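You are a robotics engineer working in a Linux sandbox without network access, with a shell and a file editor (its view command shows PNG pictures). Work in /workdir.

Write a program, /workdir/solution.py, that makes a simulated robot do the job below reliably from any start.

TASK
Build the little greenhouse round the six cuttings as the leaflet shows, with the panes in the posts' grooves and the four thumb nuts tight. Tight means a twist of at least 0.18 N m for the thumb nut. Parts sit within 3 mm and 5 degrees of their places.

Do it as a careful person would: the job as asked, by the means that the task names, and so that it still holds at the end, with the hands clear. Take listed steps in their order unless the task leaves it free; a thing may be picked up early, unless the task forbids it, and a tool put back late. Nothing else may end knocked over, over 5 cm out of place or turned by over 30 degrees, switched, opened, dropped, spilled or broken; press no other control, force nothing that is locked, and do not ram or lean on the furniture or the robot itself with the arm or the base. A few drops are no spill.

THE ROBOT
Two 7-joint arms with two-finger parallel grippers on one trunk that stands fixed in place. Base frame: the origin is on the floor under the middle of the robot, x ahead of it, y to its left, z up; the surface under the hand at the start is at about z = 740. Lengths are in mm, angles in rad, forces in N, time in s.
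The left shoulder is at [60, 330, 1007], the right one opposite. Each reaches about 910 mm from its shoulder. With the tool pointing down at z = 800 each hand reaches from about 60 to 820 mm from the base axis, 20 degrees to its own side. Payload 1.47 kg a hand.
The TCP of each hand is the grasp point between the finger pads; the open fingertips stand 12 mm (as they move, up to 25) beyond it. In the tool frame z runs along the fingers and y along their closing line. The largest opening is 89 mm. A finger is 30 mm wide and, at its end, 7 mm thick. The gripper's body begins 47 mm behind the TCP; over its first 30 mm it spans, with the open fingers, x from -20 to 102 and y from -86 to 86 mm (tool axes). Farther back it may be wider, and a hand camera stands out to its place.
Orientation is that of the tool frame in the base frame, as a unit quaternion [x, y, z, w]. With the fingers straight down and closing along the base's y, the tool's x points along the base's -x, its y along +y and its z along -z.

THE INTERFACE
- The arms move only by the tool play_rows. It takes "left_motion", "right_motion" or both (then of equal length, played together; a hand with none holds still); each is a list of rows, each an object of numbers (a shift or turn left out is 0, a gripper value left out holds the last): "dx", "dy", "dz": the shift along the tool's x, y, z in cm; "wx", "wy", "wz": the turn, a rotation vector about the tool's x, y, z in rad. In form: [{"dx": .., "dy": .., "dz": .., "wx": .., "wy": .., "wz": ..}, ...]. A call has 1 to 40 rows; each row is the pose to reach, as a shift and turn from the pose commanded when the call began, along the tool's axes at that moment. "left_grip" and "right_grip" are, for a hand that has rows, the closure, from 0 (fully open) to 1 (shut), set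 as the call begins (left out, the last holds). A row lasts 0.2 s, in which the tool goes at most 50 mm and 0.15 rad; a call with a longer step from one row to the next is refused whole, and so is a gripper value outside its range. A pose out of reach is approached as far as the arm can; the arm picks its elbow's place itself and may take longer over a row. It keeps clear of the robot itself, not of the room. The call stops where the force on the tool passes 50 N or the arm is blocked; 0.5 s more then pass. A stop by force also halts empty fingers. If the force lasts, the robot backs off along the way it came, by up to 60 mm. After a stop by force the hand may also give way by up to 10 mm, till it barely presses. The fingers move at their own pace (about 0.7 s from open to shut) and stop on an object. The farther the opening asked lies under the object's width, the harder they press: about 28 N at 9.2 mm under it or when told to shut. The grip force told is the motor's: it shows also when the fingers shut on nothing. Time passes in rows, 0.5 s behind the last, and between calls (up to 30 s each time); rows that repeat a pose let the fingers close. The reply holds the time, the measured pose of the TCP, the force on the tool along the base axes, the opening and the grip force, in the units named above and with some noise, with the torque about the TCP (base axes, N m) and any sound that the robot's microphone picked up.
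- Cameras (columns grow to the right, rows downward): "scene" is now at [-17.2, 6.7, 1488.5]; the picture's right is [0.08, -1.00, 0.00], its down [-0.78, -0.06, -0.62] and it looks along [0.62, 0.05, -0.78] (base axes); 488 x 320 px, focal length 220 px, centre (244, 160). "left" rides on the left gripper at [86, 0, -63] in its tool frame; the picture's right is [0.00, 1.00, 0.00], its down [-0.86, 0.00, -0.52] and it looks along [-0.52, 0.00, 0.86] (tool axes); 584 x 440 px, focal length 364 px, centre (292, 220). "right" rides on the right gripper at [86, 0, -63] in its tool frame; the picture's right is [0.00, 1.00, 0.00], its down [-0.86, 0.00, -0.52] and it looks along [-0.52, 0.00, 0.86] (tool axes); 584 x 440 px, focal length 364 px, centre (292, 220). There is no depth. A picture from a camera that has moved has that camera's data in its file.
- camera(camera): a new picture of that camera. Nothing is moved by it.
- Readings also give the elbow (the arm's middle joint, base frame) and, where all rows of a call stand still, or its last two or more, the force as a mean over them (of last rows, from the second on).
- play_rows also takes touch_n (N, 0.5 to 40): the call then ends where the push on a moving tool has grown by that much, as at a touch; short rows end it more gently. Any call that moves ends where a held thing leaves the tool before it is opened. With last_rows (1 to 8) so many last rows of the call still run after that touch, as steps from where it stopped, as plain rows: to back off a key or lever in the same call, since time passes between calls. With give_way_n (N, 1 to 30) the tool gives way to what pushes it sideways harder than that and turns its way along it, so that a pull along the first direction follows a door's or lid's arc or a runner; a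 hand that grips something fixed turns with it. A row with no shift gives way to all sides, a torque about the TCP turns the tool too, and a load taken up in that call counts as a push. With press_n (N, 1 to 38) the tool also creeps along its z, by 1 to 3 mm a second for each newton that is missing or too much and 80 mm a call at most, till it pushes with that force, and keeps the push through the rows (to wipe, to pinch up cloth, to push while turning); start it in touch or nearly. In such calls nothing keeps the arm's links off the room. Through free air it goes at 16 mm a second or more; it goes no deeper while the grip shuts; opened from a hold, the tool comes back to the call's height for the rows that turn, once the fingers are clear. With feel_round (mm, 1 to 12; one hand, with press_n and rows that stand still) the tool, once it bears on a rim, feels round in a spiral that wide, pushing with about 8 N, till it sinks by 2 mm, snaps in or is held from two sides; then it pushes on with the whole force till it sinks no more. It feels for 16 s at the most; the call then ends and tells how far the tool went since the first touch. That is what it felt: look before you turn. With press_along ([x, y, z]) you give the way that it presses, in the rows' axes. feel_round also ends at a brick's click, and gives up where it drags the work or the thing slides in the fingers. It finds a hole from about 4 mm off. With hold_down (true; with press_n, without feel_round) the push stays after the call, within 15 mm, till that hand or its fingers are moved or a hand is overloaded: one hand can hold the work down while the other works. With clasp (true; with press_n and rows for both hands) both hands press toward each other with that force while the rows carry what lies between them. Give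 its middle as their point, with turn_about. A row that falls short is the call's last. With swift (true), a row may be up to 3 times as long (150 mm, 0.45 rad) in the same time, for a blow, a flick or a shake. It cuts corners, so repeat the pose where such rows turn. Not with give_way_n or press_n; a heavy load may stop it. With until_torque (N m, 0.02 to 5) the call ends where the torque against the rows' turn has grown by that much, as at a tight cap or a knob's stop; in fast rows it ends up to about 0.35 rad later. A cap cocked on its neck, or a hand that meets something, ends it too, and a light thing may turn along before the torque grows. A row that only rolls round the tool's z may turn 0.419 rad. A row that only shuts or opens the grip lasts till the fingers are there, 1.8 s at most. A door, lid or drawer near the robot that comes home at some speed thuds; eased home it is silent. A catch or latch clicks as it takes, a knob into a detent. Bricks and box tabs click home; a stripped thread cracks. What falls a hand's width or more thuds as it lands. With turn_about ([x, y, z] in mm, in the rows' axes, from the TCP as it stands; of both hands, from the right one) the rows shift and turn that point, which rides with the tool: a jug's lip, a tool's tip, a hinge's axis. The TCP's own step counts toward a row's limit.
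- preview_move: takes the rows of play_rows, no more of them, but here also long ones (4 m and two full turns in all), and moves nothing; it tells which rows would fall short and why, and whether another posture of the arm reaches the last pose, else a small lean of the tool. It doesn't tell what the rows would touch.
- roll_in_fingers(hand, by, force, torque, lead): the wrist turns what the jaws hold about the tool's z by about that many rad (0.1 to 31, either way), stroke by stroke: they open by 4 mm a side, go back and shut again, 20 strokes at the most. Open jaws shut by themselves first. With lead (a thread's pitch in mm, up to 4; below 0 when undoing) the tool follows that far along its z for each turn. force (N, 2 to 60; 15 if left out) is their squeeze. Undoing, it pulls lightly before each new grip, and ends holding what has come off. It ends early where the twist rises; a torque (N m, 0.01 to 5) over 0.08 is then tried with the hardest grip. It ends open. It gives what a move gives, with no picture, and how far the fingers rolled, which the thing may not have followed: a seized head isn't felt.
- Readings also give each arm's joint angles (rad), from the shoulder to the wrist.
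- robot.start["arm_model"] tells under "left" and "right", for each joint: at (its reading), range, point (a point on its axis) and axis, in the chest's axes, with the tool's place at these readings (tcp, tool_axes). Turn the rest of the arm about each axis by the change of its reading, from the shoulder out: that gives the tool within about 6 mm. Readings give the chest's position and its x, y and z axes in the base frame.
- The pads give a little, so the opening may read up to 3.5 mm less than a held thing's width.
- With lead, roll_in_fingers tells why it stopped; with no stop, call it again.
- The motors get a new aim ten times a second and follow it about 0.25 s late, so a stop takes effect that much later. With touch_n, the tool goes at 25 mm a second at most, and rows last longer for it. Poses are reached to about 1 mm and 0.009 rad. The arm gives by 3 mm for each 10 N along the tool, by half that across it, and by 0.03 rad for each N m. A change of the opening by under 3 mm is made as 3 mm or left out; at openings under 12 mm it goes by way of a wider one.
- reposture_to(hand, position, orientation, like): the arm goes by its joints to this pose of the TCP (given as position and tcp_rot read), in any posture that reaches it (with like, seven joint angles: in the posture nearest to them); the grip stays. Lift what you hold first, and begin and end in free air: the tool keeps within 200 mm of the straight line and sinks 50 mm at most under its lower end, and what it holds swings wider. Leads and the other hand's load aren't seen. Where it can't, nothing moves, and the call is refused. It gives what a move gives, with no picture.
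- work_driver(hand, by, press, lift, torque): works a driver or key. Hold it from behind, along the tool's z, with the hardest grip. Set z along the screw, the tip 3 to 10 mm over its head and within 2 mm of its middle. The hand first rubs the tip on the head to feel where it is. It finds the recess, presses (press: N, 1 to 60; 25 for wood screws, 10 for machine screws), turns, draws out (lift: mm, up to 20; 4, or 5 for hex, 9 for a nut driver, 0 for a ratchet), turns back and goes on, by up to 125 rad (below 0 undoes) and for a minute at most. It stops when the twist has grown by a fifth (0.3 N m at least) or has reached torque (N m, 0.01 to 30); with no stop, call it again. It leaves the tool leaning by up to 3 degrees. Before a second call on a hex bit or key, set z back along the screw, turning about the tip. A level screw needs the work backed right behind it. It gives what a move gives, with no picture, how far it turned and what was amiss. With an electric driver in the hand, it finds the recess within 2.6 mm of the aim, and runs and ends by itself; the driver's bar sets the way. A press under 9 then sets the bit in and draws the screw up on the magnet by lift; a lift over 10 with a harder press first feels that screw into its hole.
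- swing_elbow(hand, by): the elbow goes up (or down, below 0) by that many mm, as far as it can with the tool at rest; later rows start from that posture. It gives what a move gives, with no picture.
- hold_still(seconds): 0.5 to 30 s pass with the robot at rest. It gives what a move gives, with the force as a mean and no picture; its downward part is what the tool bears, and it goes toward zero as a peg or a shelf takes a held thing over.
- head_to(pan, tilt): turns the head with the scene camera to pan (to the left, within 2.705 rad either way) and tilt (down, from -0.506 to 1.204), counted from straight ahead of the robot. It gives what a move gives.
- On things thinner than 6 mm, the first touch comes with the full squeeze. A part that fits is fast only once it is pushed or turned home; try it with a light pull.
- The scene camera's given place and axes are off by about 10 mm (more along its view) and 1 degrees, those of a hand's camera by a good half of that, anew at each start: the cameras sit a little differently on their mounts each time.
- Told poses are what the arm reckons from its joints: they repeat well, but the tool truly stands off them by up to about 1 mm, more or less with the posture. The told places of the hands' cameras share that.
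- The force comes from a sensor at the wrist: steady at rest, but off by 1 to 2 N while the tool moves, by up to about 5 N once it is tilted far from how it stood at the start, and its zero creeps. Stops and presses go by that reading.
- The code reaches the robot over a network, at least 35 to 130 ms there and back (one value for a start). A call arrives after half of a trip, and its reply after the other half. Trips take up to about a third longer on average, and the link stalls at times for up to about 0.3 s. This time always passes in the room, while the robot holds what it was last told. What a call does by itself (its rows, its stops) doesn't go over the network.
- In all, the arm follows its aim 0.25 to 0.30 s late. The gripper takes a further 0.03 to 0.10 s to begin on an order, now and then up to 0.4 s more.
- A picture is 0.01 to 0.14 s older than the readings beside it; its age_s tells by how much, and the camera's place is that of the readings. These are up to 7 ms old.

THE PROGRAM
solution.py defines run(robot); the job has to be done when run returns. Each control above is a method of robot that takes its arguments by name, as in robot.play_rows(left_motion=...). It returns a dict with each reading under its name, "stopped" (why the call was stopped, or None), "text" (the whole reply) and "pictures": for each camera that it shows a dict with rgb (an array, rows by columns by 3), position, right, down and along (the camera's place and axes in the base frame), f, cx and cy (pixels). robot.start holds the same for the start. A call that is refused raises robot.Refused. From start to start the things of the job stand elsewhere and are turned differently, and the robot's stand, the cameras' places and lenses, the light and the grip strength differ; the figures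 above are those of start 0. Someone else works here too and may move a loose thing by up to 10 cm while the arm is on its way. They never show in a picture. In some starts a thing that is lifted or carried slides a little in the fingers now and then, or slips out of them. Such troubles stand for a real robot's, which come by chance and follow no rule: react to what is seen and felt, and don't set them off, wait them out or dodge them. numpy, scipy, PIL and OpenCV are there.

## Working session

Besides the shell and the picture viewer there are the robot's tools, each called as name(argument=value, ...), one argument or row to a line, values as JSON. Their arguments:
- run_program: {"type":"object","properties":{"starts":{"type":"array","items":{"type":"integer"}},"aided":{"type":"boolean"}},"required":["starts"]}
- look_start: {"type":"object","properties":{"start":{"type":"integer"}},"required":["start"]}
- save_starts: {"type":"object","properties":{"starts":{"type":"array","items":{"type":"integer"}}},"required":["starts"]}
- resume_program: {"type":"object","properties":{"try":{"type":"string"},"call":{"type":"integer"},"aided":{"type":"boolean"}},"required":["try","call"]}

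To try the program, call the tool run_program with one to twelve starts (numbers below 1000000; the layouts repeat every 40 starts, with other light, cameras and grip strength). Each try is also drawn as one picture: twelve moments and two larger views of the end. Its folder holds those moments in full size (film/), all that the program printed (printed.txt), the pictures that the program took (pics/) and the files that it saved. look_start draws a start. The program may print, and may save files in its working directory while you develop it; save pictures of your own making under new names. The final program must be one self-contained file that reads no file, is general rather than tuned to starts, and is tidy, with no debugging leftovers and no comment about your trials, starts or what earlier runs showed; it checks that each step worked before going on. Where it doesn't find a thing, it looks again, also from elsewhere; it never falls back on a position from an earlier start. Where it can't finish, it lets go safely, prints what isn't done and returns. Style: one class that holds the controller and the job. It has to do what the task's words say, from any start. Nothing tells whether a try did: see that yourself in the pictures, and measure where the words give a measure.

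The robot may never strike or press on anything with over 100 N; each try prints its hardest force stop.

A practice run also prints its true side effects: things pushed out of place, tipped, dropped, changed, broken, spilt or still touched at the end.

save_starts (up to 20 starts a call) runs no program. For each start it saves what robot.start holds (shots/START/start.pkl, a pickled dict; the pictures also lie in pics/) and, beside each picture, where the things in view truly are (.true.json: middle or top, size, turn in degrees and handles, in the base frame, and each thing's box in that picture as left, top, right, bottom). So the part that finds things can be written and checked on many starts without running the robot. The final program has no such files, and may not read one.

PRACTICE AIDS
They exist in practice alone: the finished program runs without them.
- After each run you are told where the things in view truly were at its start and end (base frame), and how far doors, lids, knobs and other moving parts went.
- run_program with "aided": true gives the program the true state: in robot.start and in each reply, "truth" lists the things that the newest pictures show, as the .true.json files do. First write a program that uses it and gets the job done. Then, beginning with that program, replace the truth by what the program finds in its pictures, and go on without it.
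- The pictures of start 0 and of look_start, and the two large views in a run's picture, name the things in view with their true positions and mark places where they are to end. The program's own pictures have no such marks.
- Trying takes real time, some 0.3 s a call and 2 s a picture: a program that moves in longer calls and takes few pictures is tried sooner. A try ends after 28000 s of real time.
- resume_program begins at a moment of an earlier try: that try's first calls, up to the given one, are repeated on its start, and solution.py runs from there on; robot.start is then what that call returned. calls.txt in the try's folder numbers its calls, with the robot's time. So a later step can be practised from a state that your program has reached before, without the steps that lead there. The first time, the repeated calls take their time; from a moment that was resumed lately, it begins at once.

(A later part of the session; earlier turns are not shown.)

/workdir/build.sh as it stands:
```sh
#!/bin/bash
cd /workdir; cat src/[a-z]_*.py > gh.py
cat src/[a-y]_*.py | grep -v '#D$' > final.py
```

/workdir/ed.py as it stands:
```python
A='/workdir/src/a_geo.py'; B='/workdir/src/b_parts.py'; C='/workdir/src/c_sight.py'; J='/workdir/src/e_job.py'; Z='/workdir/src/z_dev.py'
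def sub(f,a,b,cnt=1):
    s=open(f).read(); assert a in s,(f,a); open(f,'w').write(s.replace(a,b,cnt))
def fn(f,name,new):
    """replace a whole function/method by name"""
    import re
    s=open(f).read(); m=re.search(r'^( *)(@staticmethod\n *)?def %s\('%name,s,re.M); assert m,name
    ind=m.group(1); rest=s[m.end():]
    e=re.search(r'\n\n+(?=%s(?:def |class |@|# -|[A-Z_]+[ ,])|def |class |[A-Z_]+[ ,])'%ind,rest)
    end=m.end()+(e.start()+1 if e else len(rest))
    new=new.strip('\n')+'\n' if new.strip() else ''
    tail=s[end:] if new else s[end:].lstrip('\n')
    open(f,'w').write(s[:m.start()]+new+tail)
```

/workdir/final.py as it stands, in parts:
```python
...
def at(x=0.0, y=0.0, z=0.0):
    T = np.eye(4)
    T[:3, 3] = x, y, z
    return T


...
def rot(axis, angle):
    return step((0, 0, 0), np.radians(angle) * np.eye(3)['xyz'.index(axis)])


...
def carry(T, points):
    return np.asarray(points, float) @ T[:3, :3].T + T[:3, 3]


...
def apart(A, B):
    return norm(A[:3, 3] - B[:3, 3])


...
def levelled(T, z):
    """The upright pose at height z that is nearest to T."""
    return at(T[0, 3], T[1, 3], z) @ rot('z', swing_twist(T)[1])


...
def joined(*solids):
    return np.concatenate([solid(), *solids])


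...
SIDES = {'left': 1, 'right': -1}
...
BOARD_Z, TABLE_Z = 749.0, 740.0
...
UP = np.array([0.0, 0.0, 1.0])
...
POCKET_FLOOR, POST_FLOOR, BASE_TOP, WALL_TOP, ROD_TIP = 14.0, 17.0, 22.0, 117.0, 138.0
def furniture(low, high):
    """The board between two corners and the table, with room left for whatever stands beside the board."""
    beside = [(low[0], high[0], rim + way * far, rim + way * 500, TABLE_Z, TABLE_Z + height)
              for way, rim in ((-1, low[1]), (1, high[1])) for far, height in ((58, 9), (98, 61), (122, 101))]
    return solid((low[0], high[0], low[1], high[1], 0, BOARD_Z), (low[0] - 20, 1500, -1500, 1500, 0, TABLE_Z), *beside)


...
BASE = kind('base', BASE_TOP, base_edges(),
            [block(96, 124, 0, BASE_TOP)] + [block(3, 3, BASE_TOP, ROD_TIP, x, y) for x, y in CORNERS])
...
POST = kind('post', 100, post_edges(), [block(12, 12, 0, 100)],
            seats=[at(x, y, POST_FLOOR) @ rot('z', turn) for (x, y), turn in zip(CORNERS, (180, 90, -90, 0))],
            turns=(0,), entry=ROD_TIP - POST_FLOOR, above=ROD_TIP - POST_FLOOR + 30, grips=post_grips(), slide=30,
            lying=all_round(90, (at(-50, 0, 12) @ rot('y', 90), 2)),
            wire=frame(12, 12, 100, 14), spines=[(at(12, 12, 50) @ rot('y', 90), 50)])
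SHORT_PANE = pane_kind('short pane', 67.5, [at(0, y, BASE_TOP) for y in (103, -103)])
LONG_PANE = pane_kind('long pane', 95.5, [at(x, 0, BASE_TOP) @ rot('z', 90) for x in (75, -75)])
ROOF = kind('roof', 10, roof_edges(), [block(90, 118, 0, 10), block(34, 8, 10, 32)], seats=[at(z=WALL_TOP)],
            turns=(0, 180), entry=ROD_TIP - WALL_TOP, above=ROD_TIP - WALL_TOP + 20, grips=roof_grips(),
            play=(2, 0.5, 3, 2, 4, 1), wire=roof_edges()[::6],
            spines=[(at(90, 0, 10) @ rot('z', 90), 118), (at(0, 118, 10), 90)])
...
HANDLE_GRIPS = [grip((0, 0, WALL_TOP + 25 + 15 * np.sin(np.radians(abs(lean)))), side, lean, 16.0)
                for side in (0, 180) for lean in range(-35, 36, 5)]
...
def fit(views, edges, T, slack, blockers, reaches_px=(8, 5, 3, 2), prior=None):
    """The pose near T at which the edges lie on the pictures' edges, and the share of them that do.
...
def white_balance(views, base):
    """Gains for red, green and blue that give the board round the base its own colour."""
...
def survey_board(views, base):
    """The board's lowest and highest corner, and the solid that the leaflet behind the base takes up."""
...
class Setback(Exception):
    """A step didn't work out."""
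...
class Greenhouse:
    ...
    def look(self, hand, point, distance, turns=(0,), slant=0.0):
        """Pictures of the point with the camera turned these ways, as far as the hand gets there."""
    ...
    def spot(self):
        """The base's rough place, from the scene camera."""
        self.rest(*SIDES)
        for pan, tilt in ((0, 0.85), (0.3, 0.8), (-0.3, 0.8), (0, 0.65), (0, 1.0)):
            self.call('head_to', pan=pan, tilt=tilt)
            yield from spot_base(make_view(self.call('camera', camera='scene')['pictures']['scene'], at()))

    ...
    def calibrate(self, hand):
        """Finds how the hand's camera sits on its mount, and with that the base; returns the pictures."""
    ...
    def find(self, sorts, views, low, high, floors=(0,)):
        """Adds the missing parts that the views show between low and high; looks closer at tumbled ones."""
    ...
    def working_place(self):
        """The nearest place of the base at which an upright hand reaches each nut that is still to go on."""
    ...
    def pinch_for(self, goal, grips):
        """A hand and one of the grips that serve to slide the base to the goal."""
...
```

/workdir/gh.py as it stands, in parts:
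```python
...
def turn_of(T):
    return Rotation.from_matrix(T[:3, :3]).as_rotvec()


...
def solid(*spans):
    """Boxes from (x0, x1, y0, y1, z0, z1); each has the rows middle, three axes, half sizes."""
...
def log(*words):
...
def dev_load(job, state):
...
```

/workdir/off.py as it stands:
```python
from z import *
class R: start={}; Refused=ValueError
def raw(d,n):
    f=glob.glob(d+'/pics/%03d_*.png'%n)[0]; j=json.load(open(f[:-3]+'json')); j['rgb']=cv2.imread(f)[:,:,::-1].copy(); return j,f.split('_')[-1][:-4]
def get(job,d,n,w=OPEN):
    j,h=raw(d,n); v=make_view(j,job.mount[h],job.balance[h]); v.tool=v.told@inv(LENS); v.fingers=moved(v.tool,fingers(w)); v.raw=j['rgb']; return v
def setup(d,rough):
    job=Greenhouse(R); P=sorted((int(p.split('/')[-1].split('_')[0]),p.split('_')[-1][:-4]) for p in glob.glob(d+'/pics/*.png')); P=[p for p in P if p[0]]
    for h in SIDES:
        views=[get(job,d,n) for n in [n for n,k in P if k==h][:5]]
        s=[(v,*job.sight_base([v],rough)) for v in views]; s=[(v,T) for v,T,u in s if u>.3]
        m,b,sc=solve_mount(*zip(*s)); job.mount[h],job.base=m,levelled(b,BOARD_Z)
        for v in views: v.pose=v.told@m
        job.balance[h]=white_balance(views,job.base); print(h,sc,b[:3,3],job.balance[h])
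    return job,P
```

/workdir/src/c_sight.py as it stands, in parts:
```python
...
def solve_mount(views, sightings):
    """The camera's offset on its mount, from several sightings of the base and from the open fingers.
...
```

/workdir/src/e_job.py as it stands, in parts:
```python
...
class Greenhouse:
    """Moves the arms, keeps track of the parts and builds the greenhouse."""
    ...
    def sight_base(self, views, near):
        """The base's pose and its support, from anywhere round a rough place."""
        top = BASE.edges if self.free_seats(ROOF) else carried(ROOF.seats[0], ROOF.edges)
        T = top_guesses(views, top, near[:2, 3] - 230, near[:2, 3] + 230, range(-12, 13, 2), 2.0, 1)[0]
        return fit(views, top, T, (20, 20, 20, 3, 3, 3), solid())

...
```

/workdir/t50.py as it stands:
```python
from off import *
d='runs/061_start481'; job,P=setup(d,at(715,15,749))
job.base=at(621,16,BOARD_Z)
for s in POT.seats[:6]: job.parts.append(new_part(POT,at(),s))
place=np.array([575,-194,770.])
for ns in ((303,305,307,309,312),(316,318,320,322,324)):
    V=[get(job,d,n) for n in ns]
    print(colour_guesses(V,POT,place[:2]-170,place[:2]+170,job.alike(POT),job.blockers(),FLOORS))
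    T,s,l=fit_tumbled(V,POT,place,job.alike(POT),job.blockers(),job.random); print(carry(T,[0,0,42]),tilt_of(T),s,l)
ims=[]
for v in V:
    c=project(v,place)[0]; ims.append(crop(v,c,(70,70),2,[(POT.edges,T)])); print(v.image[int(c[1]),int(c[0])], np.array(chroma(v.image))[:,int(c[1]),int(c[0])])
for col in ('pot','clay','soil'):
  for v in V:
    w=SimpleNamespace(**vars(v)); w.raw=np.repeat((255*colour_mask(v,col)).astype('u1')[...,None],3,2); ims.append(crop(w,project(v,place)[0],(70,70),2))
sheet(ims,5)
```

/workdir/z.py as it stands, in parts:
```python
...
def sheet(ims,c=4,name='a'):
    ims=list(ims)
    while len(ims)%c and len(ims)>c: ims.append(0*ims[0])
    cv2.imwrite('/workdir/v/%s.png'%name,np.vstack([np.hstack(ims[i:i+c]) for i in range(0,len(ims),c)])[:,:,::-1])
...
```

```bash
cd /workdir; grep -h calibrate runs/05*/log.txt runs/06*/log.txt | awk '{print $6}' | sort -n | uniq -c | tr '\n' ';'; cat > t54.py <<'EOF'
from off import *
for d,rough,h in (('runs/061_start486',at(665,115,749),'right'),('runs/061_start489',at(715,-35,749),'left')):
    job=Greenhouse(R); P=sorted((int(p.split('/')[-1].split('_')[0]),p.split('_')[-1][:-4]) for p in glob.glob(d+'/pics/*.png')); P=[p for p in P if p[0]]
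    views=[get(job,d,n) for n in [n for n,k in P if k==h][:5]]
    s=[(v,*job.sight_base([v],rough)) for v in views]
    for v,T,u in s: print(np.round(T[:3,3],1),np.round(np.degrees(turn_of(T)),1),round(u,2))
    m,b,sc=solve_mount(*zip(*[(v,T) for v,T,u in s if u>.3])); print(sc,b[:3,3])
    for k in range(2):
        for v in views: v.pose=v.told@m
        s=[(v,*fit([v],BASE.edges,b,(20,20,20,3,3,3),solid())) for v in views]
        for v,T,u in s: print('  ',np.round(T[:3,3],1),np.round(np.degrees(turn_of(T)),1),round(u,2))
        m,b,sc=solve_mount(*zip(*[(v,T) for v,T,u in s if u>.3])); print(sc,b[:3,3])
EOF
python3 t54.py
```

```text
      1 0.10;      3 0.11;      2 0.12;      2 0.13;      2 0.14;      2 0.15;      6 0.16;      2 0.17;      4 0.18;      6 0.19;      5 0.20;      4 0.21;      4 0.22;      4 0.24;      4 0.25;      4 0.26;      6 0.27;      4 0.28;      4 0.29;      7 0.30;      2 0.32;      1 0.33;      3 0.34;      2 0.36;      1 0.40;      2 0.41;      1 0.43;      1 0.44;      1 0.50;      1 0.54;      1 0.57;      1 1.44;      1 1.84;[660.4 114.1 759.5] [-0.9  0.6  0.1] 0.44
[661.8 113.4 766.3] [0.  0.4 0.3] 0.77
[662.5 116.1 759.6] [-0.7  0.9  0.1] 0.43
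[660.7 111.8 760.5] [-0.9  0.4  0.2] 0.49
[659.  108.1 764.1] [-0.1 -0.5  0. ] 0.78
1.814206437498998 [663.48 113.41 749.15]
   [665.  114.8 754.1] [ 0.  -0.3  0. ] 0.75
   [663.5 113.3 753.8] [-0.4 -0.  -0. ] 0.77
   [665.1 114.9 754.1] [-0.2 -0.2  0.1] 0.75
   [664.9 114.9 754.3] [ 0.3 -0.1  0. ] 0.76
   [663.  113.6 753.5] [0.2 0.1 0.1] 0.78
0.29602827957246164 [664.76 114.79 748.45]
   [664.6 114.9 748.4] [0.  0.  0.1] 0.75
   [665.2 114.8 748.5] [-0.1 -0.1  0.1] 0.77
   [664.9 115.2 748.4] [ 0.1 -0.1  0.1] 0.75
   [664.5 114.7 748.6] [0.1 0.1 0.1] 0.76
   [664.5 114.4 748. ] [-0.1  0.1  0.1] 0.77
0.2962678886989271 [664.76 114.79 748.46]
[721.8 -27.6 762.1] [-0.1 -0.   0.4] 0.54
[718.  -38.2 762.1] [-0.1 -0.6  0.2] 0.54
[725.8 -34.8 764.7] [-0.6 -0.4  0.5] 0.62
[714.5 -24.2 766.9] [ 0.3 -0.3  0.5] 0.78
[702.5 -26.4 762.2] [0.  0.1 0.5] 0.82
1.5757204381744252 [716.07 -34.19 746.86]
   [716.6 -33.5 749.7] [ 0.1 -0.4  0. ] 0.79
   [716.7 -34.9 749.8] [-0.2 -0.3 -0.1] 0.83
   [716.7 -34.3 749.4] [-0.1 -0.4  0. ] 0.8
   [716.1 -33.5 749.5] [ 0.2 -0.2 -0. ] 0.78
   [715.3 -33.9 749.1] [ 0.  -0.1  0. ] 0.82
0.26751024578193233 [715.89 -34.33 749.45]
   [715.9 -34.4 749.7] [-0.1 -0.2  0.1] 0.79
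   [716.  -34.1 749.4] [-0.  -0.1  0. ] 0.83
   [715.5 -34.3 749.4] [-0.1 -0.1  0.1] 0.8
   [716.4 -34.6 749.5] [-0.1 -0.3  0.1] 0.79
   [716.3 -34.4 749.6] [-0.1 -0.3  0.1] 0.82
0.26799270796943425 [715.89 -34.33 749.45]
```

```bash
cd /workdir; cat > p1.py <<'EOF'
from ed import *
fn(J, 'calibrate', '''    def calibrate(self, hand):
        """Finds how the hand's camera sits on its mount, and with that the base; returns a picture of the base."""
        for rough in self.spot() if self.base is None else [self.base] * 2:
            views = self.look(hand, carry(rough, BASE_TOP * UP), 400, (0, -100, -50, 50, 100))
            sightings, scatter = [(view, *self.sight_base([view], rough)) for view in views], np.inf
            for _ in range(3):
                sightings = [(view, T) for view, T, support in sightings if support > 0.3]
                if len(sightings) < 3:
                    break
                mount, base, scatter = solve_mount(*zip(*sightings))
                log('calibrate', hand, len(sightings), scatter, base[:3, 3])  #D
                for view in views:
                    view.pose = view.told @ mount
                sightings = [(view, *fit([view], BASE.edges, base, (20, 20, 20, 3, 3, 3), solid())) for view in views]
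            if scatter < 2:
                self.mount[hand], self.base = mount, levelled(base, BOARD_Z)
                self.balance[hand] = white_balance(views, self.base)
                views[0].image *= self.balance[hand]
                return views[:1]
        raise Setback('the base was not found')
''')
EOF
python3 p1.py; ./build.sh; python3 lint.py | grep -v "undefined top"; grep -n "def calibrate" -A24 final.py | tail -8
cat > t55.py <<'EOF'
from off import *
d='runs/061_start486'; job=Greenhouse(R); job.base=at(665,115,749)
P=sorted((int(p.split('/')[-1].split('_')[0]),p.split('_')[-1][:-4]) for p in glob.glob(d+'/pics/*.png')); P=[p for p in P if p[0]]
job.look=lambda hand,*a: [get(job,d,n) for n in [n for n,k in P if k==hand][:5]]
for h in SIDES: job.calibrate(h)
L=[n for n,h in P if h=='left'][:10]; Rr=[n for n,h in P if h=='right'][:10]
views=[get(job,d,n) for n in L[:1]+L[5:]+Rr[:1]+Rr[5:]]
low,high,leaflet=survey_board(views,job.base); job.board,job.fixtures=(low,high),joined(leaflet,furniture(low,high))
job.study=lambda sort,place: print('STUDY',sort.name,place)
l,h=low-45,high+95; l[1]-=50
job.find((ROOF,POST,LONG_PANE,SHORT_PANE),views,l,h)
job=Greenhouse(R); dev_load(job,'runs/062_start489/state5.pkl'); print(job.base_near[:3,3] if job.base_near is not None else None, apart(job.base,job.working_place()))
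job.base=at(628,-34,BOARD_Z)@rot('z',-5); print(apart(job.base,job.working_place())); print(job.pinch_for(at(621,-35,BOARD_Z),HANDLE_GRIPS)[0])
EOF
python3 t55.py 2>&1 | grep -v "add\|post"; python3 t50.py | sed -n 4p; cp final.py solution.py; cp final.py final_b.py
```

```text
unused ['__init__']
no method []
2463 lines; long: []
over120 51
[]
no doc ['__init__', 'ways', 'act']
1525-                return views[:1]
1526-        raise Setback('the base was not found')
1527-
1528-    def scan(self, hand, distance, spots):
1529-        return [view for x, y in spots
1530-                for view in self.look(hand, carry(self.base_home, (x, y * SIDES[hand], BASE_TOP)), distance)]
1531-
1532-    def survey(self):
calibrate left 5 0.19 [664.97 115.15 749.17]
calibrate left 5 0.19 [664.97 115.14 749.16]
calibrate left 5 0.19 [664.97 115.14 749.16]
calibrate right 5 1.83 [663.47 113.4 749.15]
calibrate right 5 0.29 [664.76 114.79 748.45]
calibrate right 5 0.30 [664.76 114.79 748.46]
 standing roof 0.89 True
 standing long pane 0.56 True
 standing long pane 0.50 True
 standing short pane 0.53 True
 standing short pane 0.47 True
None 0.0
25.0
right
[ 569.16 -194.39  771.75] 82.73539370700304 0.6406053445286989 0.5535263208139327
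```

run_program(
  starts=[490,491,492,493,494,495,496,497,498,499],
)

```text
start 490: the program ran to its end; ended at 1808 s after 672 calls; force stops 0; side effects: none; picture: runs/063_start490/film.png
truly, at the start (base frame, mm): cocoon cutting middle [464.0, -227.0, 791.0], turned -131.0 degrees; cocoon cutting middle [545.0, -483.0, 791.0], turned -114.0 degrees; cocoon cutting middle [429.0, -423.0, 791.0], turned 63.0 degrees; cocoon cutting middle [576.0, -217.0, 791.0], turned 65.0 degrees; cocoon cutting middle [548.0, -338.0, 791.0], turned 134.0 degrees; cocoon cutting middle [621.0, -468.0, 791.0], turned 174.0 degrees; corner post middle [480.0, 370.0, 799.0], turned 0.0 degrees; corner post middle [480.0, 308.0, 799.0], turned -180.0 degrees; corner post middle [480.0, 246.0, 799.0], turned -90.0 degrees; corner post middle [480.0, 184.0, 799.0], turned 90.0 degrees; long pane middle [735.0, -335.0, 796.0], turned -90.0 degrees; long pane middle [690.0, -335.0, 796.0], turned -90.0 degrees; short pane middle [645.0, -335.0, 796.0], turned -90.0 degrees; short pane middle [600.0, -335.0, 796.0], turned -90.0 degrees; greenhouse roof middle [725.0, 305.0, 765.0], turned 178.0 degrees; thumb nut middle [413.0, 162.0, 755.0], turned -103.0 degrees
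truly, at the end (base frame, mm): cocoon cutting middle [583.0, -92.0, 805.0], turned 0.0 degrees; cocoon cutting middle [585.0, -34.0, 805.0], turned -90.0 degrees; cocoon cutting middle [647.0, -34.0, 805.0], turned 90.0 degrees; cocoon cutting middle [583.0, 24.0, 805.0], turned 180.0 degrees; cocoon cutting middle [646.0, 23.0, 805.0], turned 180.0 degrees; cocoon cutting middle [646.0, -92.0, 805.0], turned -91.0 degrees; corner post middle [689.0, -138.0, 816.0], turned 89.0 degrees; corner post middle [691.0, 68.0, 816.0], turned -180.0 degrees; corner post middle [540.0, 69.0, 816.0], turned -90.0 degrees; corner post middle [539.0, -138.0, 816.0], turned -1.0 degrees; long pane middle [691.0, -35.0, 818.0], turned -90.0 degrees; long pane middle [540.0, -34.0, 818.0], turned 90.0 degrees; short pane middle [614.0, -137.0, 818.0], turned 0.0 degrees; greenhouse roof middle [614.0, -34.0, 882.0], turned -90.0 degrees; thumb nut middle [540.0, 69.0, 882.0], turned -144.0 degrees; thumb nut middle [690.0, -138.0, 882.0], turned -121.0 degrees
Setback: a cutting is not where it was
Setback: a cutting slipped out
Setback: a post slipped out
Setback: a thumb nut slipped out
The greenhouse is built and its four nuts are tight.

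start 491: the program ran to its end; ended at 1724 s after 628 calls; force stops 0; side effects: none; picture: runs/063_start491/film.png
truly, at the start (base frame, mm): cocoon cutting middle [475.0, 132.0, 791.0], turned -165.0 degrees; cocoon cutting middle [450.0, -213.0, 791.0], turned 174.0 degrees; cocoon cutting middle [455.0, -325.0, 791.0], turned 90.0 degrees; cocoon cutting middle [426.0, -84.0, 791.0], turned -178.0 degrees; cocoon cutting middle [557.0, -196.0, 791.0], turned 172.0 degrees; cocoon cutting middle [579.0, -341.0, 791.0], turned 2.0 degrees; corner post middle [480.0, 470.0, 799.0], turned 0.0 degrees; corner post middle [480.0, 408.0, 799.0], turned -180.0 degrees; corner post middle [480.0, 346.0, 799.0], turned -90.0 degrees; corner post middle [480.0, 284.0, 799.0], turned 90.0 degrees; long pane middle [735.0, -235.0, 796.0], turned -90.0 degrees; long pane middle [690.0, -235.0, 796.0], turned -90.0 degrees; short pane middle [645.0, -235.0, 796.0], turned -90.0 degrees; short pane middle [600.0, -235.0, 796.0], turned -90.0 degrees; greenhouse roof middle [645.0, 365.0, 765.0], turned -90.0 degrees; thumb nut middle [459.0, 217.0, 755.0], turned -172.0 degrees
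truly, at the end (base frame, mm): cocoon cutting middle [583.0, 125.0, 805.0], turned -90.0 degrees; cocoon cutting middle [647.0, 67.0, 805.0], turned -90.0 degrees; cocoon cutting middle [584.0, 68.0, 805.0], turned -180.0 degrees; cocoon cutting middle [583.0, 9.0, 805.0], turned -180.0 degrees; cocoon cutting middle [647.0, 10.0, 805.0], turned -90.0 degrees; cocoon cutting middle [647.0, 125.0, 805.0], turned 90.0 degrees; corner post middle [541.0, -36.0, 816.0], turned 0.0 degrees; corner post middle [539.0, 170.0, 816.0], turned -90.0 degrees; long pane middle [691.0, 68.0, 818.0], turned -90.0 degrees; long pane middle [541.0, 68.0, 818.0], turned -90.0 degrees; short pane middle [615.0, 171.0, 818.0], turned 0.0 degrees; short pane middle [616.0, -36.0, 818.0], turned -180.0 degrees; greenhouse roof middle [616.0, 68.0, 882.0], turned -90.0 degrees; thumb nut middle [541.0, -36.0, 882.0], turned 158.0 degrees; thumb nut middle [691.0, -36.0, 882.0], turned -10.0 degrees; thumb nut middle [690.0, 170.0, 882.0], turned 74.0 degrees
The greenhouse is built and its four nuts are tight.

start 492: the program ran to its end; ended at 2576 s after 1094 calls; force stops 0; side effects: none; picture: runs/063_start492/film.png
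truly, at the start (base frame, mm): cocoon cutting middle [729.0, -219.0, 791.0], turned 166.0 degrees; cocoon cutting middle [741.0, -456.0, 791.0], turned -123.0 degrees; cocoon cutting middle [530.0, -461.0, 791.0], turned 177.0 degrees; cocoon cutting middle [584.0, -265.0, 791.0], turned -31.0 degrees; cocoon cutting middle [651.0, -379.0, 791.0], turned -128.0 degrees; cocoon cutting middle [634.0, -482.0, 791.0], turned -151.0 degrees; corner post middle [580.0, 370.0, 799.0], turned 0.0 degrees; corner post middle [580.0, 308.0, 799.0], turned -180.0 degrees; corner post middle [580.0, 246.0, 799.0], turned -90.0 degrees; corner post middle [580.0, 184.0, 799.0], turned 90.0 degrees; long pane middle [835.0, -335.0, 796.0], turned -90.0 degrees; long pane middle [790.0, -335.0, 796.0], turned -90.0 degrees; short pane middle [745.0, -335.0, 796.0], turned -90.0 degrees; short pane middle [700.0, -335.0, 796.0], turned -90.0 degrees; greenhouse roof middle [763.0, 331.0, 765.0], turned -32.0 degrees; thumb nut middle [502.0, 245.0, 750.0], turned -106.0 degrees
truly, at the end (base frame, mm): cocoon cutting middle [686.0, -92.0, 805.0], turned -180.0 degrees; cocoon cutting middle [749.0, -91.0, 805.0], turned 90.0 degrees; cocoon cutting middle [687.0, -34.0, 805.0], turned 180.0 degrees; cocoon cutting middle [747.0, -33.0, 805.0], turned 1.0 degrees; cocoon cutting middle [748.0, 25.0, 805.0], turned 0.0 degrees; cocoon cutting middle [684.0, 25.0, 805.0], turned -90.0 degrees; corner post middle [792.0, 69.0, 816.0], turned -180.0 degrees; corner post middle [642.0, 69.0, 816.0], turned -90.0 degrees; corner post middle [642.0, -136.0, 816.0], turned 0.0 degrees; long pane middle [792.0, -33.0, 818.0], turned -90.0 degrees; long pane middle [643.0, -34.0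, 818.0], turned -90.0 degrees; short pane middle [717.0, 69.0, 818.0], turned 0.0 degrees; greenhouse roof middle [716.0, -33.0, 882.0], turned -90.0 degrees; thumb nut middle [791.0, 70.0, 882.0], turned 102.0 degrees; thumb nut middle [642.0, -137.0, 882.0], turned -129.0 degrees; thumb nut middle [641.0, 69.0, 882.0], turned -85.0 degrees
Setback: a thumb nut slipped out
Setback: a short pane slipped out
Setback: a short pane is not where it was
Setback: a short pane slipped out
Setback: the right hand did not arrive (no clear way)
Setback: a long pane slipped out
The greenhouse is built and its four nuts are tight.

start 493: the program ran to its end; ended at 1722 s after 648 calls; force stops 0; side effects: none; picture: runs/063_start493/film.png
truly, at the start (base frame, mm): cocoon cutting middle [467.0, -261.0, 791.0], turned -77.0 degrees; cocoon cutting middle [508.0, -137.0, 791.0], turned 12.0 degrees; cocoon cutting middle [509.0, -492.0, 772.0], turned -163.0 degrees; cocoon cutting middle [653.0, -407.0, 791.0], turned 158.0 degrees; cocoon cutting middle [569.0, -271.0, 791.0], turned -169.0 degrees; cocoon cutting middle [561.0, -369.0, 791.0], turned 123.0 degrees; corner post middle [530.0, 420.0, 799.0], turned 0.0 degrees; corner post middle [530.0, 358.0, 799.0], turned -180.0 degrees; corner post middle [530.0, 296.0, 799.0], turned -90.0 degrees; corner post middle [530.0, 234.0, 799.0], turned 90.0 degrees; long pane middle [785.0, -285.0, 796.0], turned -90.0 degrees; long pane middle [740.0, -285.0, 796.0], turned -90.0 degrees; short pane middle [695.0, -285.0, 796.0], turned -90.0 degrees; short pane middle [650.0, -285.0, 796.0], turned -90.0 degrees; greenhouse roof middle [743.0, 379.0, 765.0], turned -95.0 degrees; thumb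 nut middle [463.0, -4.0, 755.0], turned 46.0 degrees
truly, at the end (base frame, mm): cocoon cutting middle [695.0, 14.0, 805.0], turned -90.0 degrees; cocoon cutting middle [635.0, 14.0, 805.0], turned 0.0 degrees; cocoon cutting middle [697.0, 73.0, 805.0], turned 90.0 degrees; cocoon cutting middle [697.0, -43.0, 805.0], turned 0.0 degrees; cocoon cutting middle [635.0, -43.0, 805.0], turned -90.0 degrees; cocoon cutting middle [633.0, 73.0, 805.0], turned 179.0 degrees; corner post middle [589.0, -89.0, 816.0], turned 0.0 degrees; corner post middle [590.0, 117.0, 816.0], turned -90.0 degrees; long pane middle [740.0, 14.0, 818.0], turned -91.0 degrees; long pane middle [590.0, 15.0, 818.0], turned -90.0 degrees; short pane middle [664.0, 117.0, 818.0], turned -180.0 degrees; short pane middle [664.0, -89.0, 818.0], turned -180.0 degrees; greenhouse roof middle [665.0, 14.0, 882.0], turned -90.0 degrees; thumb nut middle [590.0, 118.0, 882.0], turned 116.0 degrees; thumb nut middle [740.0, 117.0, 882.0], turned -124.0 degrees; thumb nut middle [739.0, -89.0, 882.0], turned 107.0 degrees
The greenhouse is built and its four nuts are tight.

start 494: the program ran to its end; ended at 1757 s after 643 calls; force stops 0; side effects: none; picture: runs/063_start494/film.png
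truly, at the start (base frame, mm): cocoon cutting middle [365.0, 12.0, 791.0], turned 95.0 degrees; cocoon cutting middle [482.0, -414.0, 791.0], turned 71.0 degrees; cocoon cutting middle [553.0, -531.0, 791.0], turned -176.0 degrees; cocoon cutting middle [739.0, -411.0, 791.0], turned -37.0 degrees; cocoon cutting middle [480.0, -493.0, 791.0], turned 41.0 degrees; cocoon cutting middle [382.0, -504.0, 791.0], turned 26.0 degrees; corner post middle [430.0, 320.0, 799.0], turned 0.0 degrees; corner post middle [430.0, 258.0, 799.0], turned -180.0 degrees; corner post middle [430.0, 196.0, 799.0], turned -90.0 degrees; corner post middle [430.0, 134.0, 799.0], turned 90.0 degrees; long pane middle [685.0, -385.0, 796.0], turned -90.0 degrees; long pane middle [640.0, -385.0, 796.0], turned -90.0 degrees; short pane middle [595.0, -385.0, 796.0], turned -90.0 degrees; short pane middle [550.0, -385.0, 796.0], turned -90.0 degrees; greenhouse roof middle [595.0, 215.0, 765.0], turned -90.0 degrees; thumb nut middle [353.0, -227.0, 751.0], turned 29.0 degrees
truly, at the end (base frame, mm): cocoon cutting middle [596.0, -86.0, 805.0], turned -180.0 degrees; cocoon cutting middle [533.0, -85.0, 805.0], turned -180.0 degrees; cocoon cutting middle [532.0, -27.0, 805.0], turned -90.0 degrees; cocoon cutting middle [595.0, -143.0, 805.0], turned 90.0 degrees; cocoon cutting middle [595.0, -26.0, 805.0], turned 90.0 degrees; cocoon cutting middle [532.0, -142.0, 805.0], turned 90.0 degrees; corner post middle [640.0, -187.0, 816.0], turned 90.0 degrees; corner post middle [489.0, 18.0, 816.0], turned -90.0 degrees; corner post middle [490.0, -188.0, 816.0], turned 0.0 degrees; long pane middle [640.0, -84.0, 818.0], turned 90.0 degrees; long pane middle [490.0, -84.0, 818.0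], turned 90.0 degrees; greenhouse roof middle [564.0, -84.0, 882.0], turned -90.0 degrees; thumb nut middle [490.0, -188.0, 882.0], turned 87.0 degrees; thumb nut middle [489.0, 18.0, 882.0], turned -175.0 degrees; thumb nut middle [639.0, 19.0, 882.0], turned 94.0 degrees; thumb nut middle [640.0, -187.0, 882.0], turned 39.0 degrees
Setback: a cutting slipped out
Setback: a cutting is not where it was
The greenhouse is built and its four nuts are tight.

start 495: the program ran to its end; ended at 1935 s after 760 calls; force stops 0; side effects: none; picture: runs/063_start495/film.png
truly, at the start (base frame, mm): cocoon cutting middle [579.0, -271.0, 791.0], turned 171.0 degrees; cocoon cutting middle [828.0, -241.0, 791.0], turned -164.0 degrees; cocoon cutting middle [494.0, -241.0, 791.0], turned 126.0 degrees; cocoon cutting middle [579.0, -172.0, 791.0], turned 117.0 degrees; cocoon cutting middle [653.0, -356.0, 782.0], turned -173.0 degrees; cocoon cutting middle [531.0, 39.0, 791.0], turned 85.0 degrees; corner post middle [530.0, 520.0, 799.0], turned 0.0 degrees; corner post middle [530.0, 458.0, 799.0], turned -180.0 degrees; corner post middle [530.0, 396.0, 799.0], turned -90.0 degrees; corner post middle [530.0, 334.0, 799.0], turned 90.0 degrees; long pane middle [785.0, -185.0, 796.0], turned -90.0 degrees; long pane middle [740.0, -185.0, 796.0], turned -90.0 degrees; short pane middle [695.0, -185.0, 796.0], turned -90.0 degrees; short pane middle [650.0, -185.0, 796.0], turned -90.0 degrees; greenhouse roof middle [695.0, 415.0, 765.0], turned -90.0 degrees; thumb nut middle [453.0, 114.0, 751.0], turned 87.0 degrees
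truly, at the end (base frame, mm): cocoon cutting middle [634.0, 173.0, 805.0], turned -90.0 degrees; cocoon cutting middle [695.0, 114.0, 805.0], turned 90.0 degrees; cocoon cutting middle [696.0, 172.0, 805.0], turned 180.0 degrees; cocoon cutting middle [696.0, 56.0, 805.0], turned 90.0 degrees; cocoon cutting middle [633.0, 56.0, 805.0], turned -91.0 degrees; cocoon cutting middle [632.0, 115.0, 805.0], turned 90.0 degrees; corner post middle [589.0, 12.0, 816.0], turned 0.0 degrees; corner post middle [590.0, 218.0, 816.0], turned -91.0 degrees; long pane middle [740.0, 113.0, 818.0], turned -90.0 degrees; long pane middle [590.0, 115.0, 818.0], turned -90.0 degrees; short pane middle [666.0, 218.0, 818.0], turned 179.0 degrees; short pane middle [665.0, 11.0, 818.0], turned 179.0 degrees; greenhouse roof middle [666.0, 115.0, 882.0], turned -90.0 degrees; thumb nut middle [589.0, 12.0, 882.0], turned -8.0 degrees; thumb nut middle [740.0, 217.0, 882.0], turned -176.0 degrees; thumb nut middle [739.0, 11.0, 882.0], turned -9.0 degrees
Setback: a long pane slipped out
The greenhouse is built and its four nuts are tight.

start 496: the program ran to its end; ended at 1687 s after 615 calls; force stops 0; side effects: none; picture: runs/063_start496/film.png
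truly, at the start (base frame, mm): cocoon cutting middle [478.0, -132.0, 791.0], turned -106.0 degrees; cocoon cutting middle [641.0, -479.0, 763.0], turned 16.0 degrees; cocoon cutting middle [428.0, -396.0, 791.0], turned 134.0 degrees; cocoon cutting middle [563.0, -163.0, 791.0], turned -70.0 degrees; cocoon cutting middle [789.0, -324.0, 791.0], turned 67.0 degrees; cocoon cutting middle [519.0, -391.0, 791.0], turned -130.0 degrees; corner post middle [480.0, 420.0, 799.0], turned 0.0 degrees; corner post middle [480.0, 358.0, 799.0], turned -180.0 degrees; corner post middle [480.0, 296.0, 799.0], turned -90.0 degrees; corner post middle [480.0, 234.0, 799.0], turned 90.0 degrees; long pane middle [735.0, -285.0, 796.0], turned -90.0 degrees; long pane middle [690.0, -285.0, 796.0], turned -90.0 degrees; short pane middle [645.0, -285.0, 796.0], turned -90.0 degrees; short pane middle [600.0, -285.0, 796.0], turned -90.0 degrees; greenhouse roof middle [659.0, 378.0, 765.0], turned 95.0 degrees; thumb nut middle [523.0, 224.0, 755.0], turned 95.0 degrees
truly, at the end (base frame, mm): cocoon cutting middle [585.0, 16.0, 805.0], turned -90.0 degrees; cocoon cutting middle [647.0, -42.0, 805.0], turned 180.0 degrees; cocoon cutting middle [584.0, -41.0, 805.0], turned -90.0 degrees; cocoon cutting middle [583.0, 74.0, 805.0], turned 90.0 degrees; cocoon cutting middle [647.0, 74.0, 805.0], turned -180.0 degrees; cocoon cutting middle [647.0, 16.0, 805.0], turned -90.0 degrees; corner post middle [541.0, -88.0, 816.0], turned 0.0 degrees; corner post middle [691.0, 119.0, 816.0], turned -180.0 degrees; corner post middle [541.0, 118.0, 816.0], turned -90.0 degrees; long pane middle [691.0, 16.0, 818.0], turned 90.0 degrees; long pane middle [542.0, 16.0, 818.0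], turned -90.0 degrees; greenhouse roof middle [615.0, 16.0, 882.0], turned 90.0 degrees; thumb nut middle [690.0, 119.0, 882.0], turned 46.0 degrees; thumb nut middle [691.0, -87.0, 882.0], turned -42.0 degrees; thumb nut middle [540.0, 118.0, 882.0], turned 153.0 degrees; thumb nut middle [541.0, -88.0, 882.0], turned 6.0 degrees
The greenhouse is built and its four nuts are tight.

start 497: the program ran to its end; ended at 1695 s after 641 calls; force stops 0; side effects: none; picture: runs/063_start497/film.png
truly, at the start (base frame, mm): cocoon cutting middle [502.0, -66.0, 791.0], turned -27.0 degrees; cocoon cutting middle [772.0, -51.0, 791.0], turned 99.0 degrees; cocoon cutting middle [492.0, -304.0, 791.0], turned -153.0 degrees; cocoon cutting middle [683.0, -297.0, 791.0], turned -2.0 degrees; cocoon cutting middle [613.0, -73.0, 791.0], turned -153.0 degrees; cocoon cutting middle [867.0, -163.0, 791.0], turned 121.0 degrees; corner post middle [530.0, 520.0, 799.0], turned 0.0 degrees; corner post middle [530.0, 458.0, 799.0], turned -180.0 degrees; corner post middle [530.0, 396.0, 799.0], turned -90.0 degrees; corner post middle [530.0, 334.0, 799.0], turned 90.0 degrees; long pane middle [785.0, -185.0, 796.0], turned -90.0 degrees; long pane middle [740.0, -185.0, 796.0], turned -90.0 degrees; short pane middle [695.0, -185.0, 796.0], turned -90.0 degrees; short pane middle [650.0, -185.0, 796.0], turned -90.0 degrees; greenhouse roof middle [708.0, 510.0, 765.0], turned -16.0 degrees; thumb nut middle [681.0, 312.0, 755.0], turned -34.0 degrees
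truly, at the end (base frame, mm): cocoon cutting middle [697.0, 114.0, 805.0], turned 0.0 degrees; cocoon cutting middle [697.0, 56.0, 805.0], turned -90.0 degrees; cocoon cutting middle [637.0, 116.0, 805.0], turned 180.0 degrees; cocoon cutting middle [634.0, 173.0, 805.0], turned 0.0 degrees; cocoon cutting middle [634.0, 57.0, 805.0], turned 180.0 degrees; cocoon cutting middle [698.0, 174.0, 805.0], turned 0.0 degrees; corner post middle [591.0, 12.0, 816.0], turned -1.0 degrees; corner post middle [742.0, 218.0, 816.0], turned 179.0 degrees; corner post middle [592.0, 219.0, 816.0], turned -90.0 degrees; long pane middle [742.0, 116.0, 818.0], turned -90.0 degrees; long pane middle [592.0, 116.0, 818.0], turned -90.0 degrees; short pane middle [668.0, 219.0, 818.0], turned 180.0 degrees; short pane middle [667.0, 12.0, 818.0], turned 180.0 degrees; greenhouse roof middle [666.0, 115.0, 882.0], turned -90.0 degrees; thumb nut middle [742.0, 217.0, 882.0], turned -51.0 degrees; thumb nut middle [592.0, 218.0, 882.0], turned 77.0 degrees
Setback: a thumb nut is not where it was
The greenhouse is built and its four nuts are tight.

start 498: the program ran to its end; ended at 1953 s after 766 calls; force stops 0; side effects: none; picture: runs/063_start498/film.png
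truly, at the start (base frame, mm): cocoon cutting middle [595.0, -128.0, 791.0], turned -114.0 degrees; cocoon cutting middle [557.0, 28.0, 791.0], turned -146.0 degrees; cocoon cutting middle [535.0, -371.0, 791.0], turned -71.0 degrees; cocoon cutting middle [640.0, -431.0, 763.0], turned -85.0 degrees; cocoon cutting middle [732.0, -347.0, 791.0], turned -60.0 degrees; cocoon cutting middle [892.0, -316.0, 791.0], turned 145.0 degrees; corner post middle [580.0, 470.0, 799.0], turned 0.0 degrees; corner post middle [580.0, 408.0, 799.0], turned -180.0 degrees; corner post middle [580.0, 346.0, 799.0], turned -90.0 degrees; corner post middle [580.0, 284.0, 799.0], turned 90.0 degrees; long pane middle [835.0, -235.0, 796.0], turned -90.0 degrees; long pane middle [790.0, -235.0, 796.0], turned -90.0 degrees; short pane middle [745.0, -235.0, 796.0], turned -90.0 degrees; short pane middle [700.0, -235.0, 796.0], turned -90.0 degrees; greenhouse roof middle [766.0, 437.0, 765.0], turned -58.0 degrees; thumb nut middle [680.0, 218.0, 755.0], turned 174.0 degrees
truly, at the end (base frame, mm): cocoon cutting middle [746.0, 66.0, 805.0], turned -180.0 degrees; cocoon cutting middle [684.0, 64.0, 805.0], turned -90.0 degrees; cocoon cutting middle [681.0, 123.0, 805.0], turned 0.0 degrees; cocoon cutting middle [745.0, 7.0, 805.0], turned 90.0 degrees; cocoon cutting middle [682.0, 6.0, 805.0], turned 90.0 degrees; cocoon cutting middle [744.0, 123.0, 805.0], turned -89.0 degrees; corner post middle [640.0, -39.0, 816.0], turned 1.0 degrees; corner post middle [638.0, 167.0, 816.0], turned -90.0 degrees; long pane middle [789.0, 65.0, 818.0], turned -90.0 degrees; long pane middle [639.0, 64.0, 818.0], turned 91.0 degrees; short pane middle [713.0, 168.0, 818.0], turned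 -180.0 degrees; short pane middle [715.0, -38.0, 818.0], turned -180.0 degrees; greenhouse roof middle [713.0, 65.0, 882.0], turned -90.0 degrees; thumb nut middle [638.0, 167.0, 882.0], turned -143.0 degrees; thumb nut middle [788.0, 168.0, 882.0], turned 106.0 degrees; thumb nut middle [639.0, -39.0, 882.0], turned 134.0 degrees
Setback: a cutting is not where it was
Setback: a cutting is not where it was
The greenhouse is built and its four nuts are tight.

start 499: the program ran to its end; ended at 1750 s after 676 calls; force stops 0; side effects: none; picture: runs/063_start499/film.png
truly, at the start (base frame, mm): cocoon cutting middle [444.0, -177.0, 791.0], turned -27.0 degrees; cocoon cutting middle [458.0, 68.0, 791.0], turned 161.0 degrees; cocoon cutting middle [457.0, -248.0, 791.0], turned 87.0 degrees; cocoon cutting middle [534.0, -58.0, 791.0], turned -145.0 degrees; cocoon cutting middle [545.0, -223.0, 791.0], turned -155.0 degrees; cocoon cutting middle [548.0, -389.0, 771.0], turned -21.0 degrees; corner post middle [480.0, 520.0, 799.0], turned 0.0 degrees; corner post middle [480.0, 458.0, 799.0], turned -180.0 degrees; corner post middle [480.0, 396.0, 799.0], turned -90.0 degrees; corner post middle [480.0, 334.0, 799.0], turned 90.0 degrees; long pane middle [735.0, -185.0, 796.0], turned -90.0 degrees; long pane middle [690.0, -185.0, 796.0], turned -90.0 degrees; short pane middle [645.0, -185.0, 796.0], turned -90.0 degrees; short pane middle [600.0, -185.0, 796.0], turned -90.0 degrees; greenhouse roof middle [662.0, 488.0, 765.0], turned 172.0 degrees; thumb nut middle [414.0, 526.0, 755.0], turned 101.0 degrees
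truly, at the end (base frame, mm): cocoon cutting middle [646.0, 115.0, 805.0], turned 90.0 degrees; cocoon cutting middle [585.0, 115.0, 805.0], turned 90.0 degrees; cocoon cutting middle [583.0, 174.0, 805.0], turned -180.0 degrees; cocoon cutting middle [583.0, 57.0, 805.0], turned 90.0 degrees; cocoon cutting middle [646.0, 58.0, 805.0], turned -90.0 degrees; cocoon cutting middle [646.0, 174.0, 805.0], turned 0.0 degrees; corner post middle [540.0, 13.0, 816.0], turned 0.0 degrees; corner post middle [540.0, 218.0, 816.0], turned -90.0 degrees; long pane middle [691.0, 115.0, 818.0], turned -90.0 degrees; long pane middle [541.0, 116.0, 818.0], turned -90.0 degrees; short pane middle [615.0, 217.0, 818.0], turned -180.0 degrees; short pane middle [615.0, 13.0, 818.0], turned 180.0 degrees; greenhouse roof middle [614.0, 115.0, 882.0], turned 90.0 degrees; thumb nut middle [540.0, 12.0, 882.0], turned 66.0 degrees; thumb nut middle [539.0, 218.0, 882.0], turned 162.0 degrees; thumb nut middle [689.0, 219.0, 882.0], turned 126.0 degrees
Setback: a thumb nut slipped out
The greenhouse is built and its four nuts are tight.
```

```bash
cd /workdir; ls runs/063_start490/film | tail -5; cat > t56.py <<'EOF'
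from off import *
ims=[]
for d in sorted(glob.glob('runs/%s_*'%sys.argv[1])):
    f=cv2.imread(d+'/film.png')
    P=sorted(glob.glob(d+'/pics/*.png'),key=lambda p:int(p.split('/')[-1].split('_')[0]))
    im=cv2.resize(cv2.imread(P[-1]),(438,330)); cv2.putText(im,d[-3:],(4,16),0,.55,(0,255,255),2); ims.append(im[:,:,::-1])
sheet(ims,4)
EOF
python3 t56.py 063
```

```text
07_759s.png
08_947s.png
09_1161s.png
10_1529s.png
11_1808s.png
```

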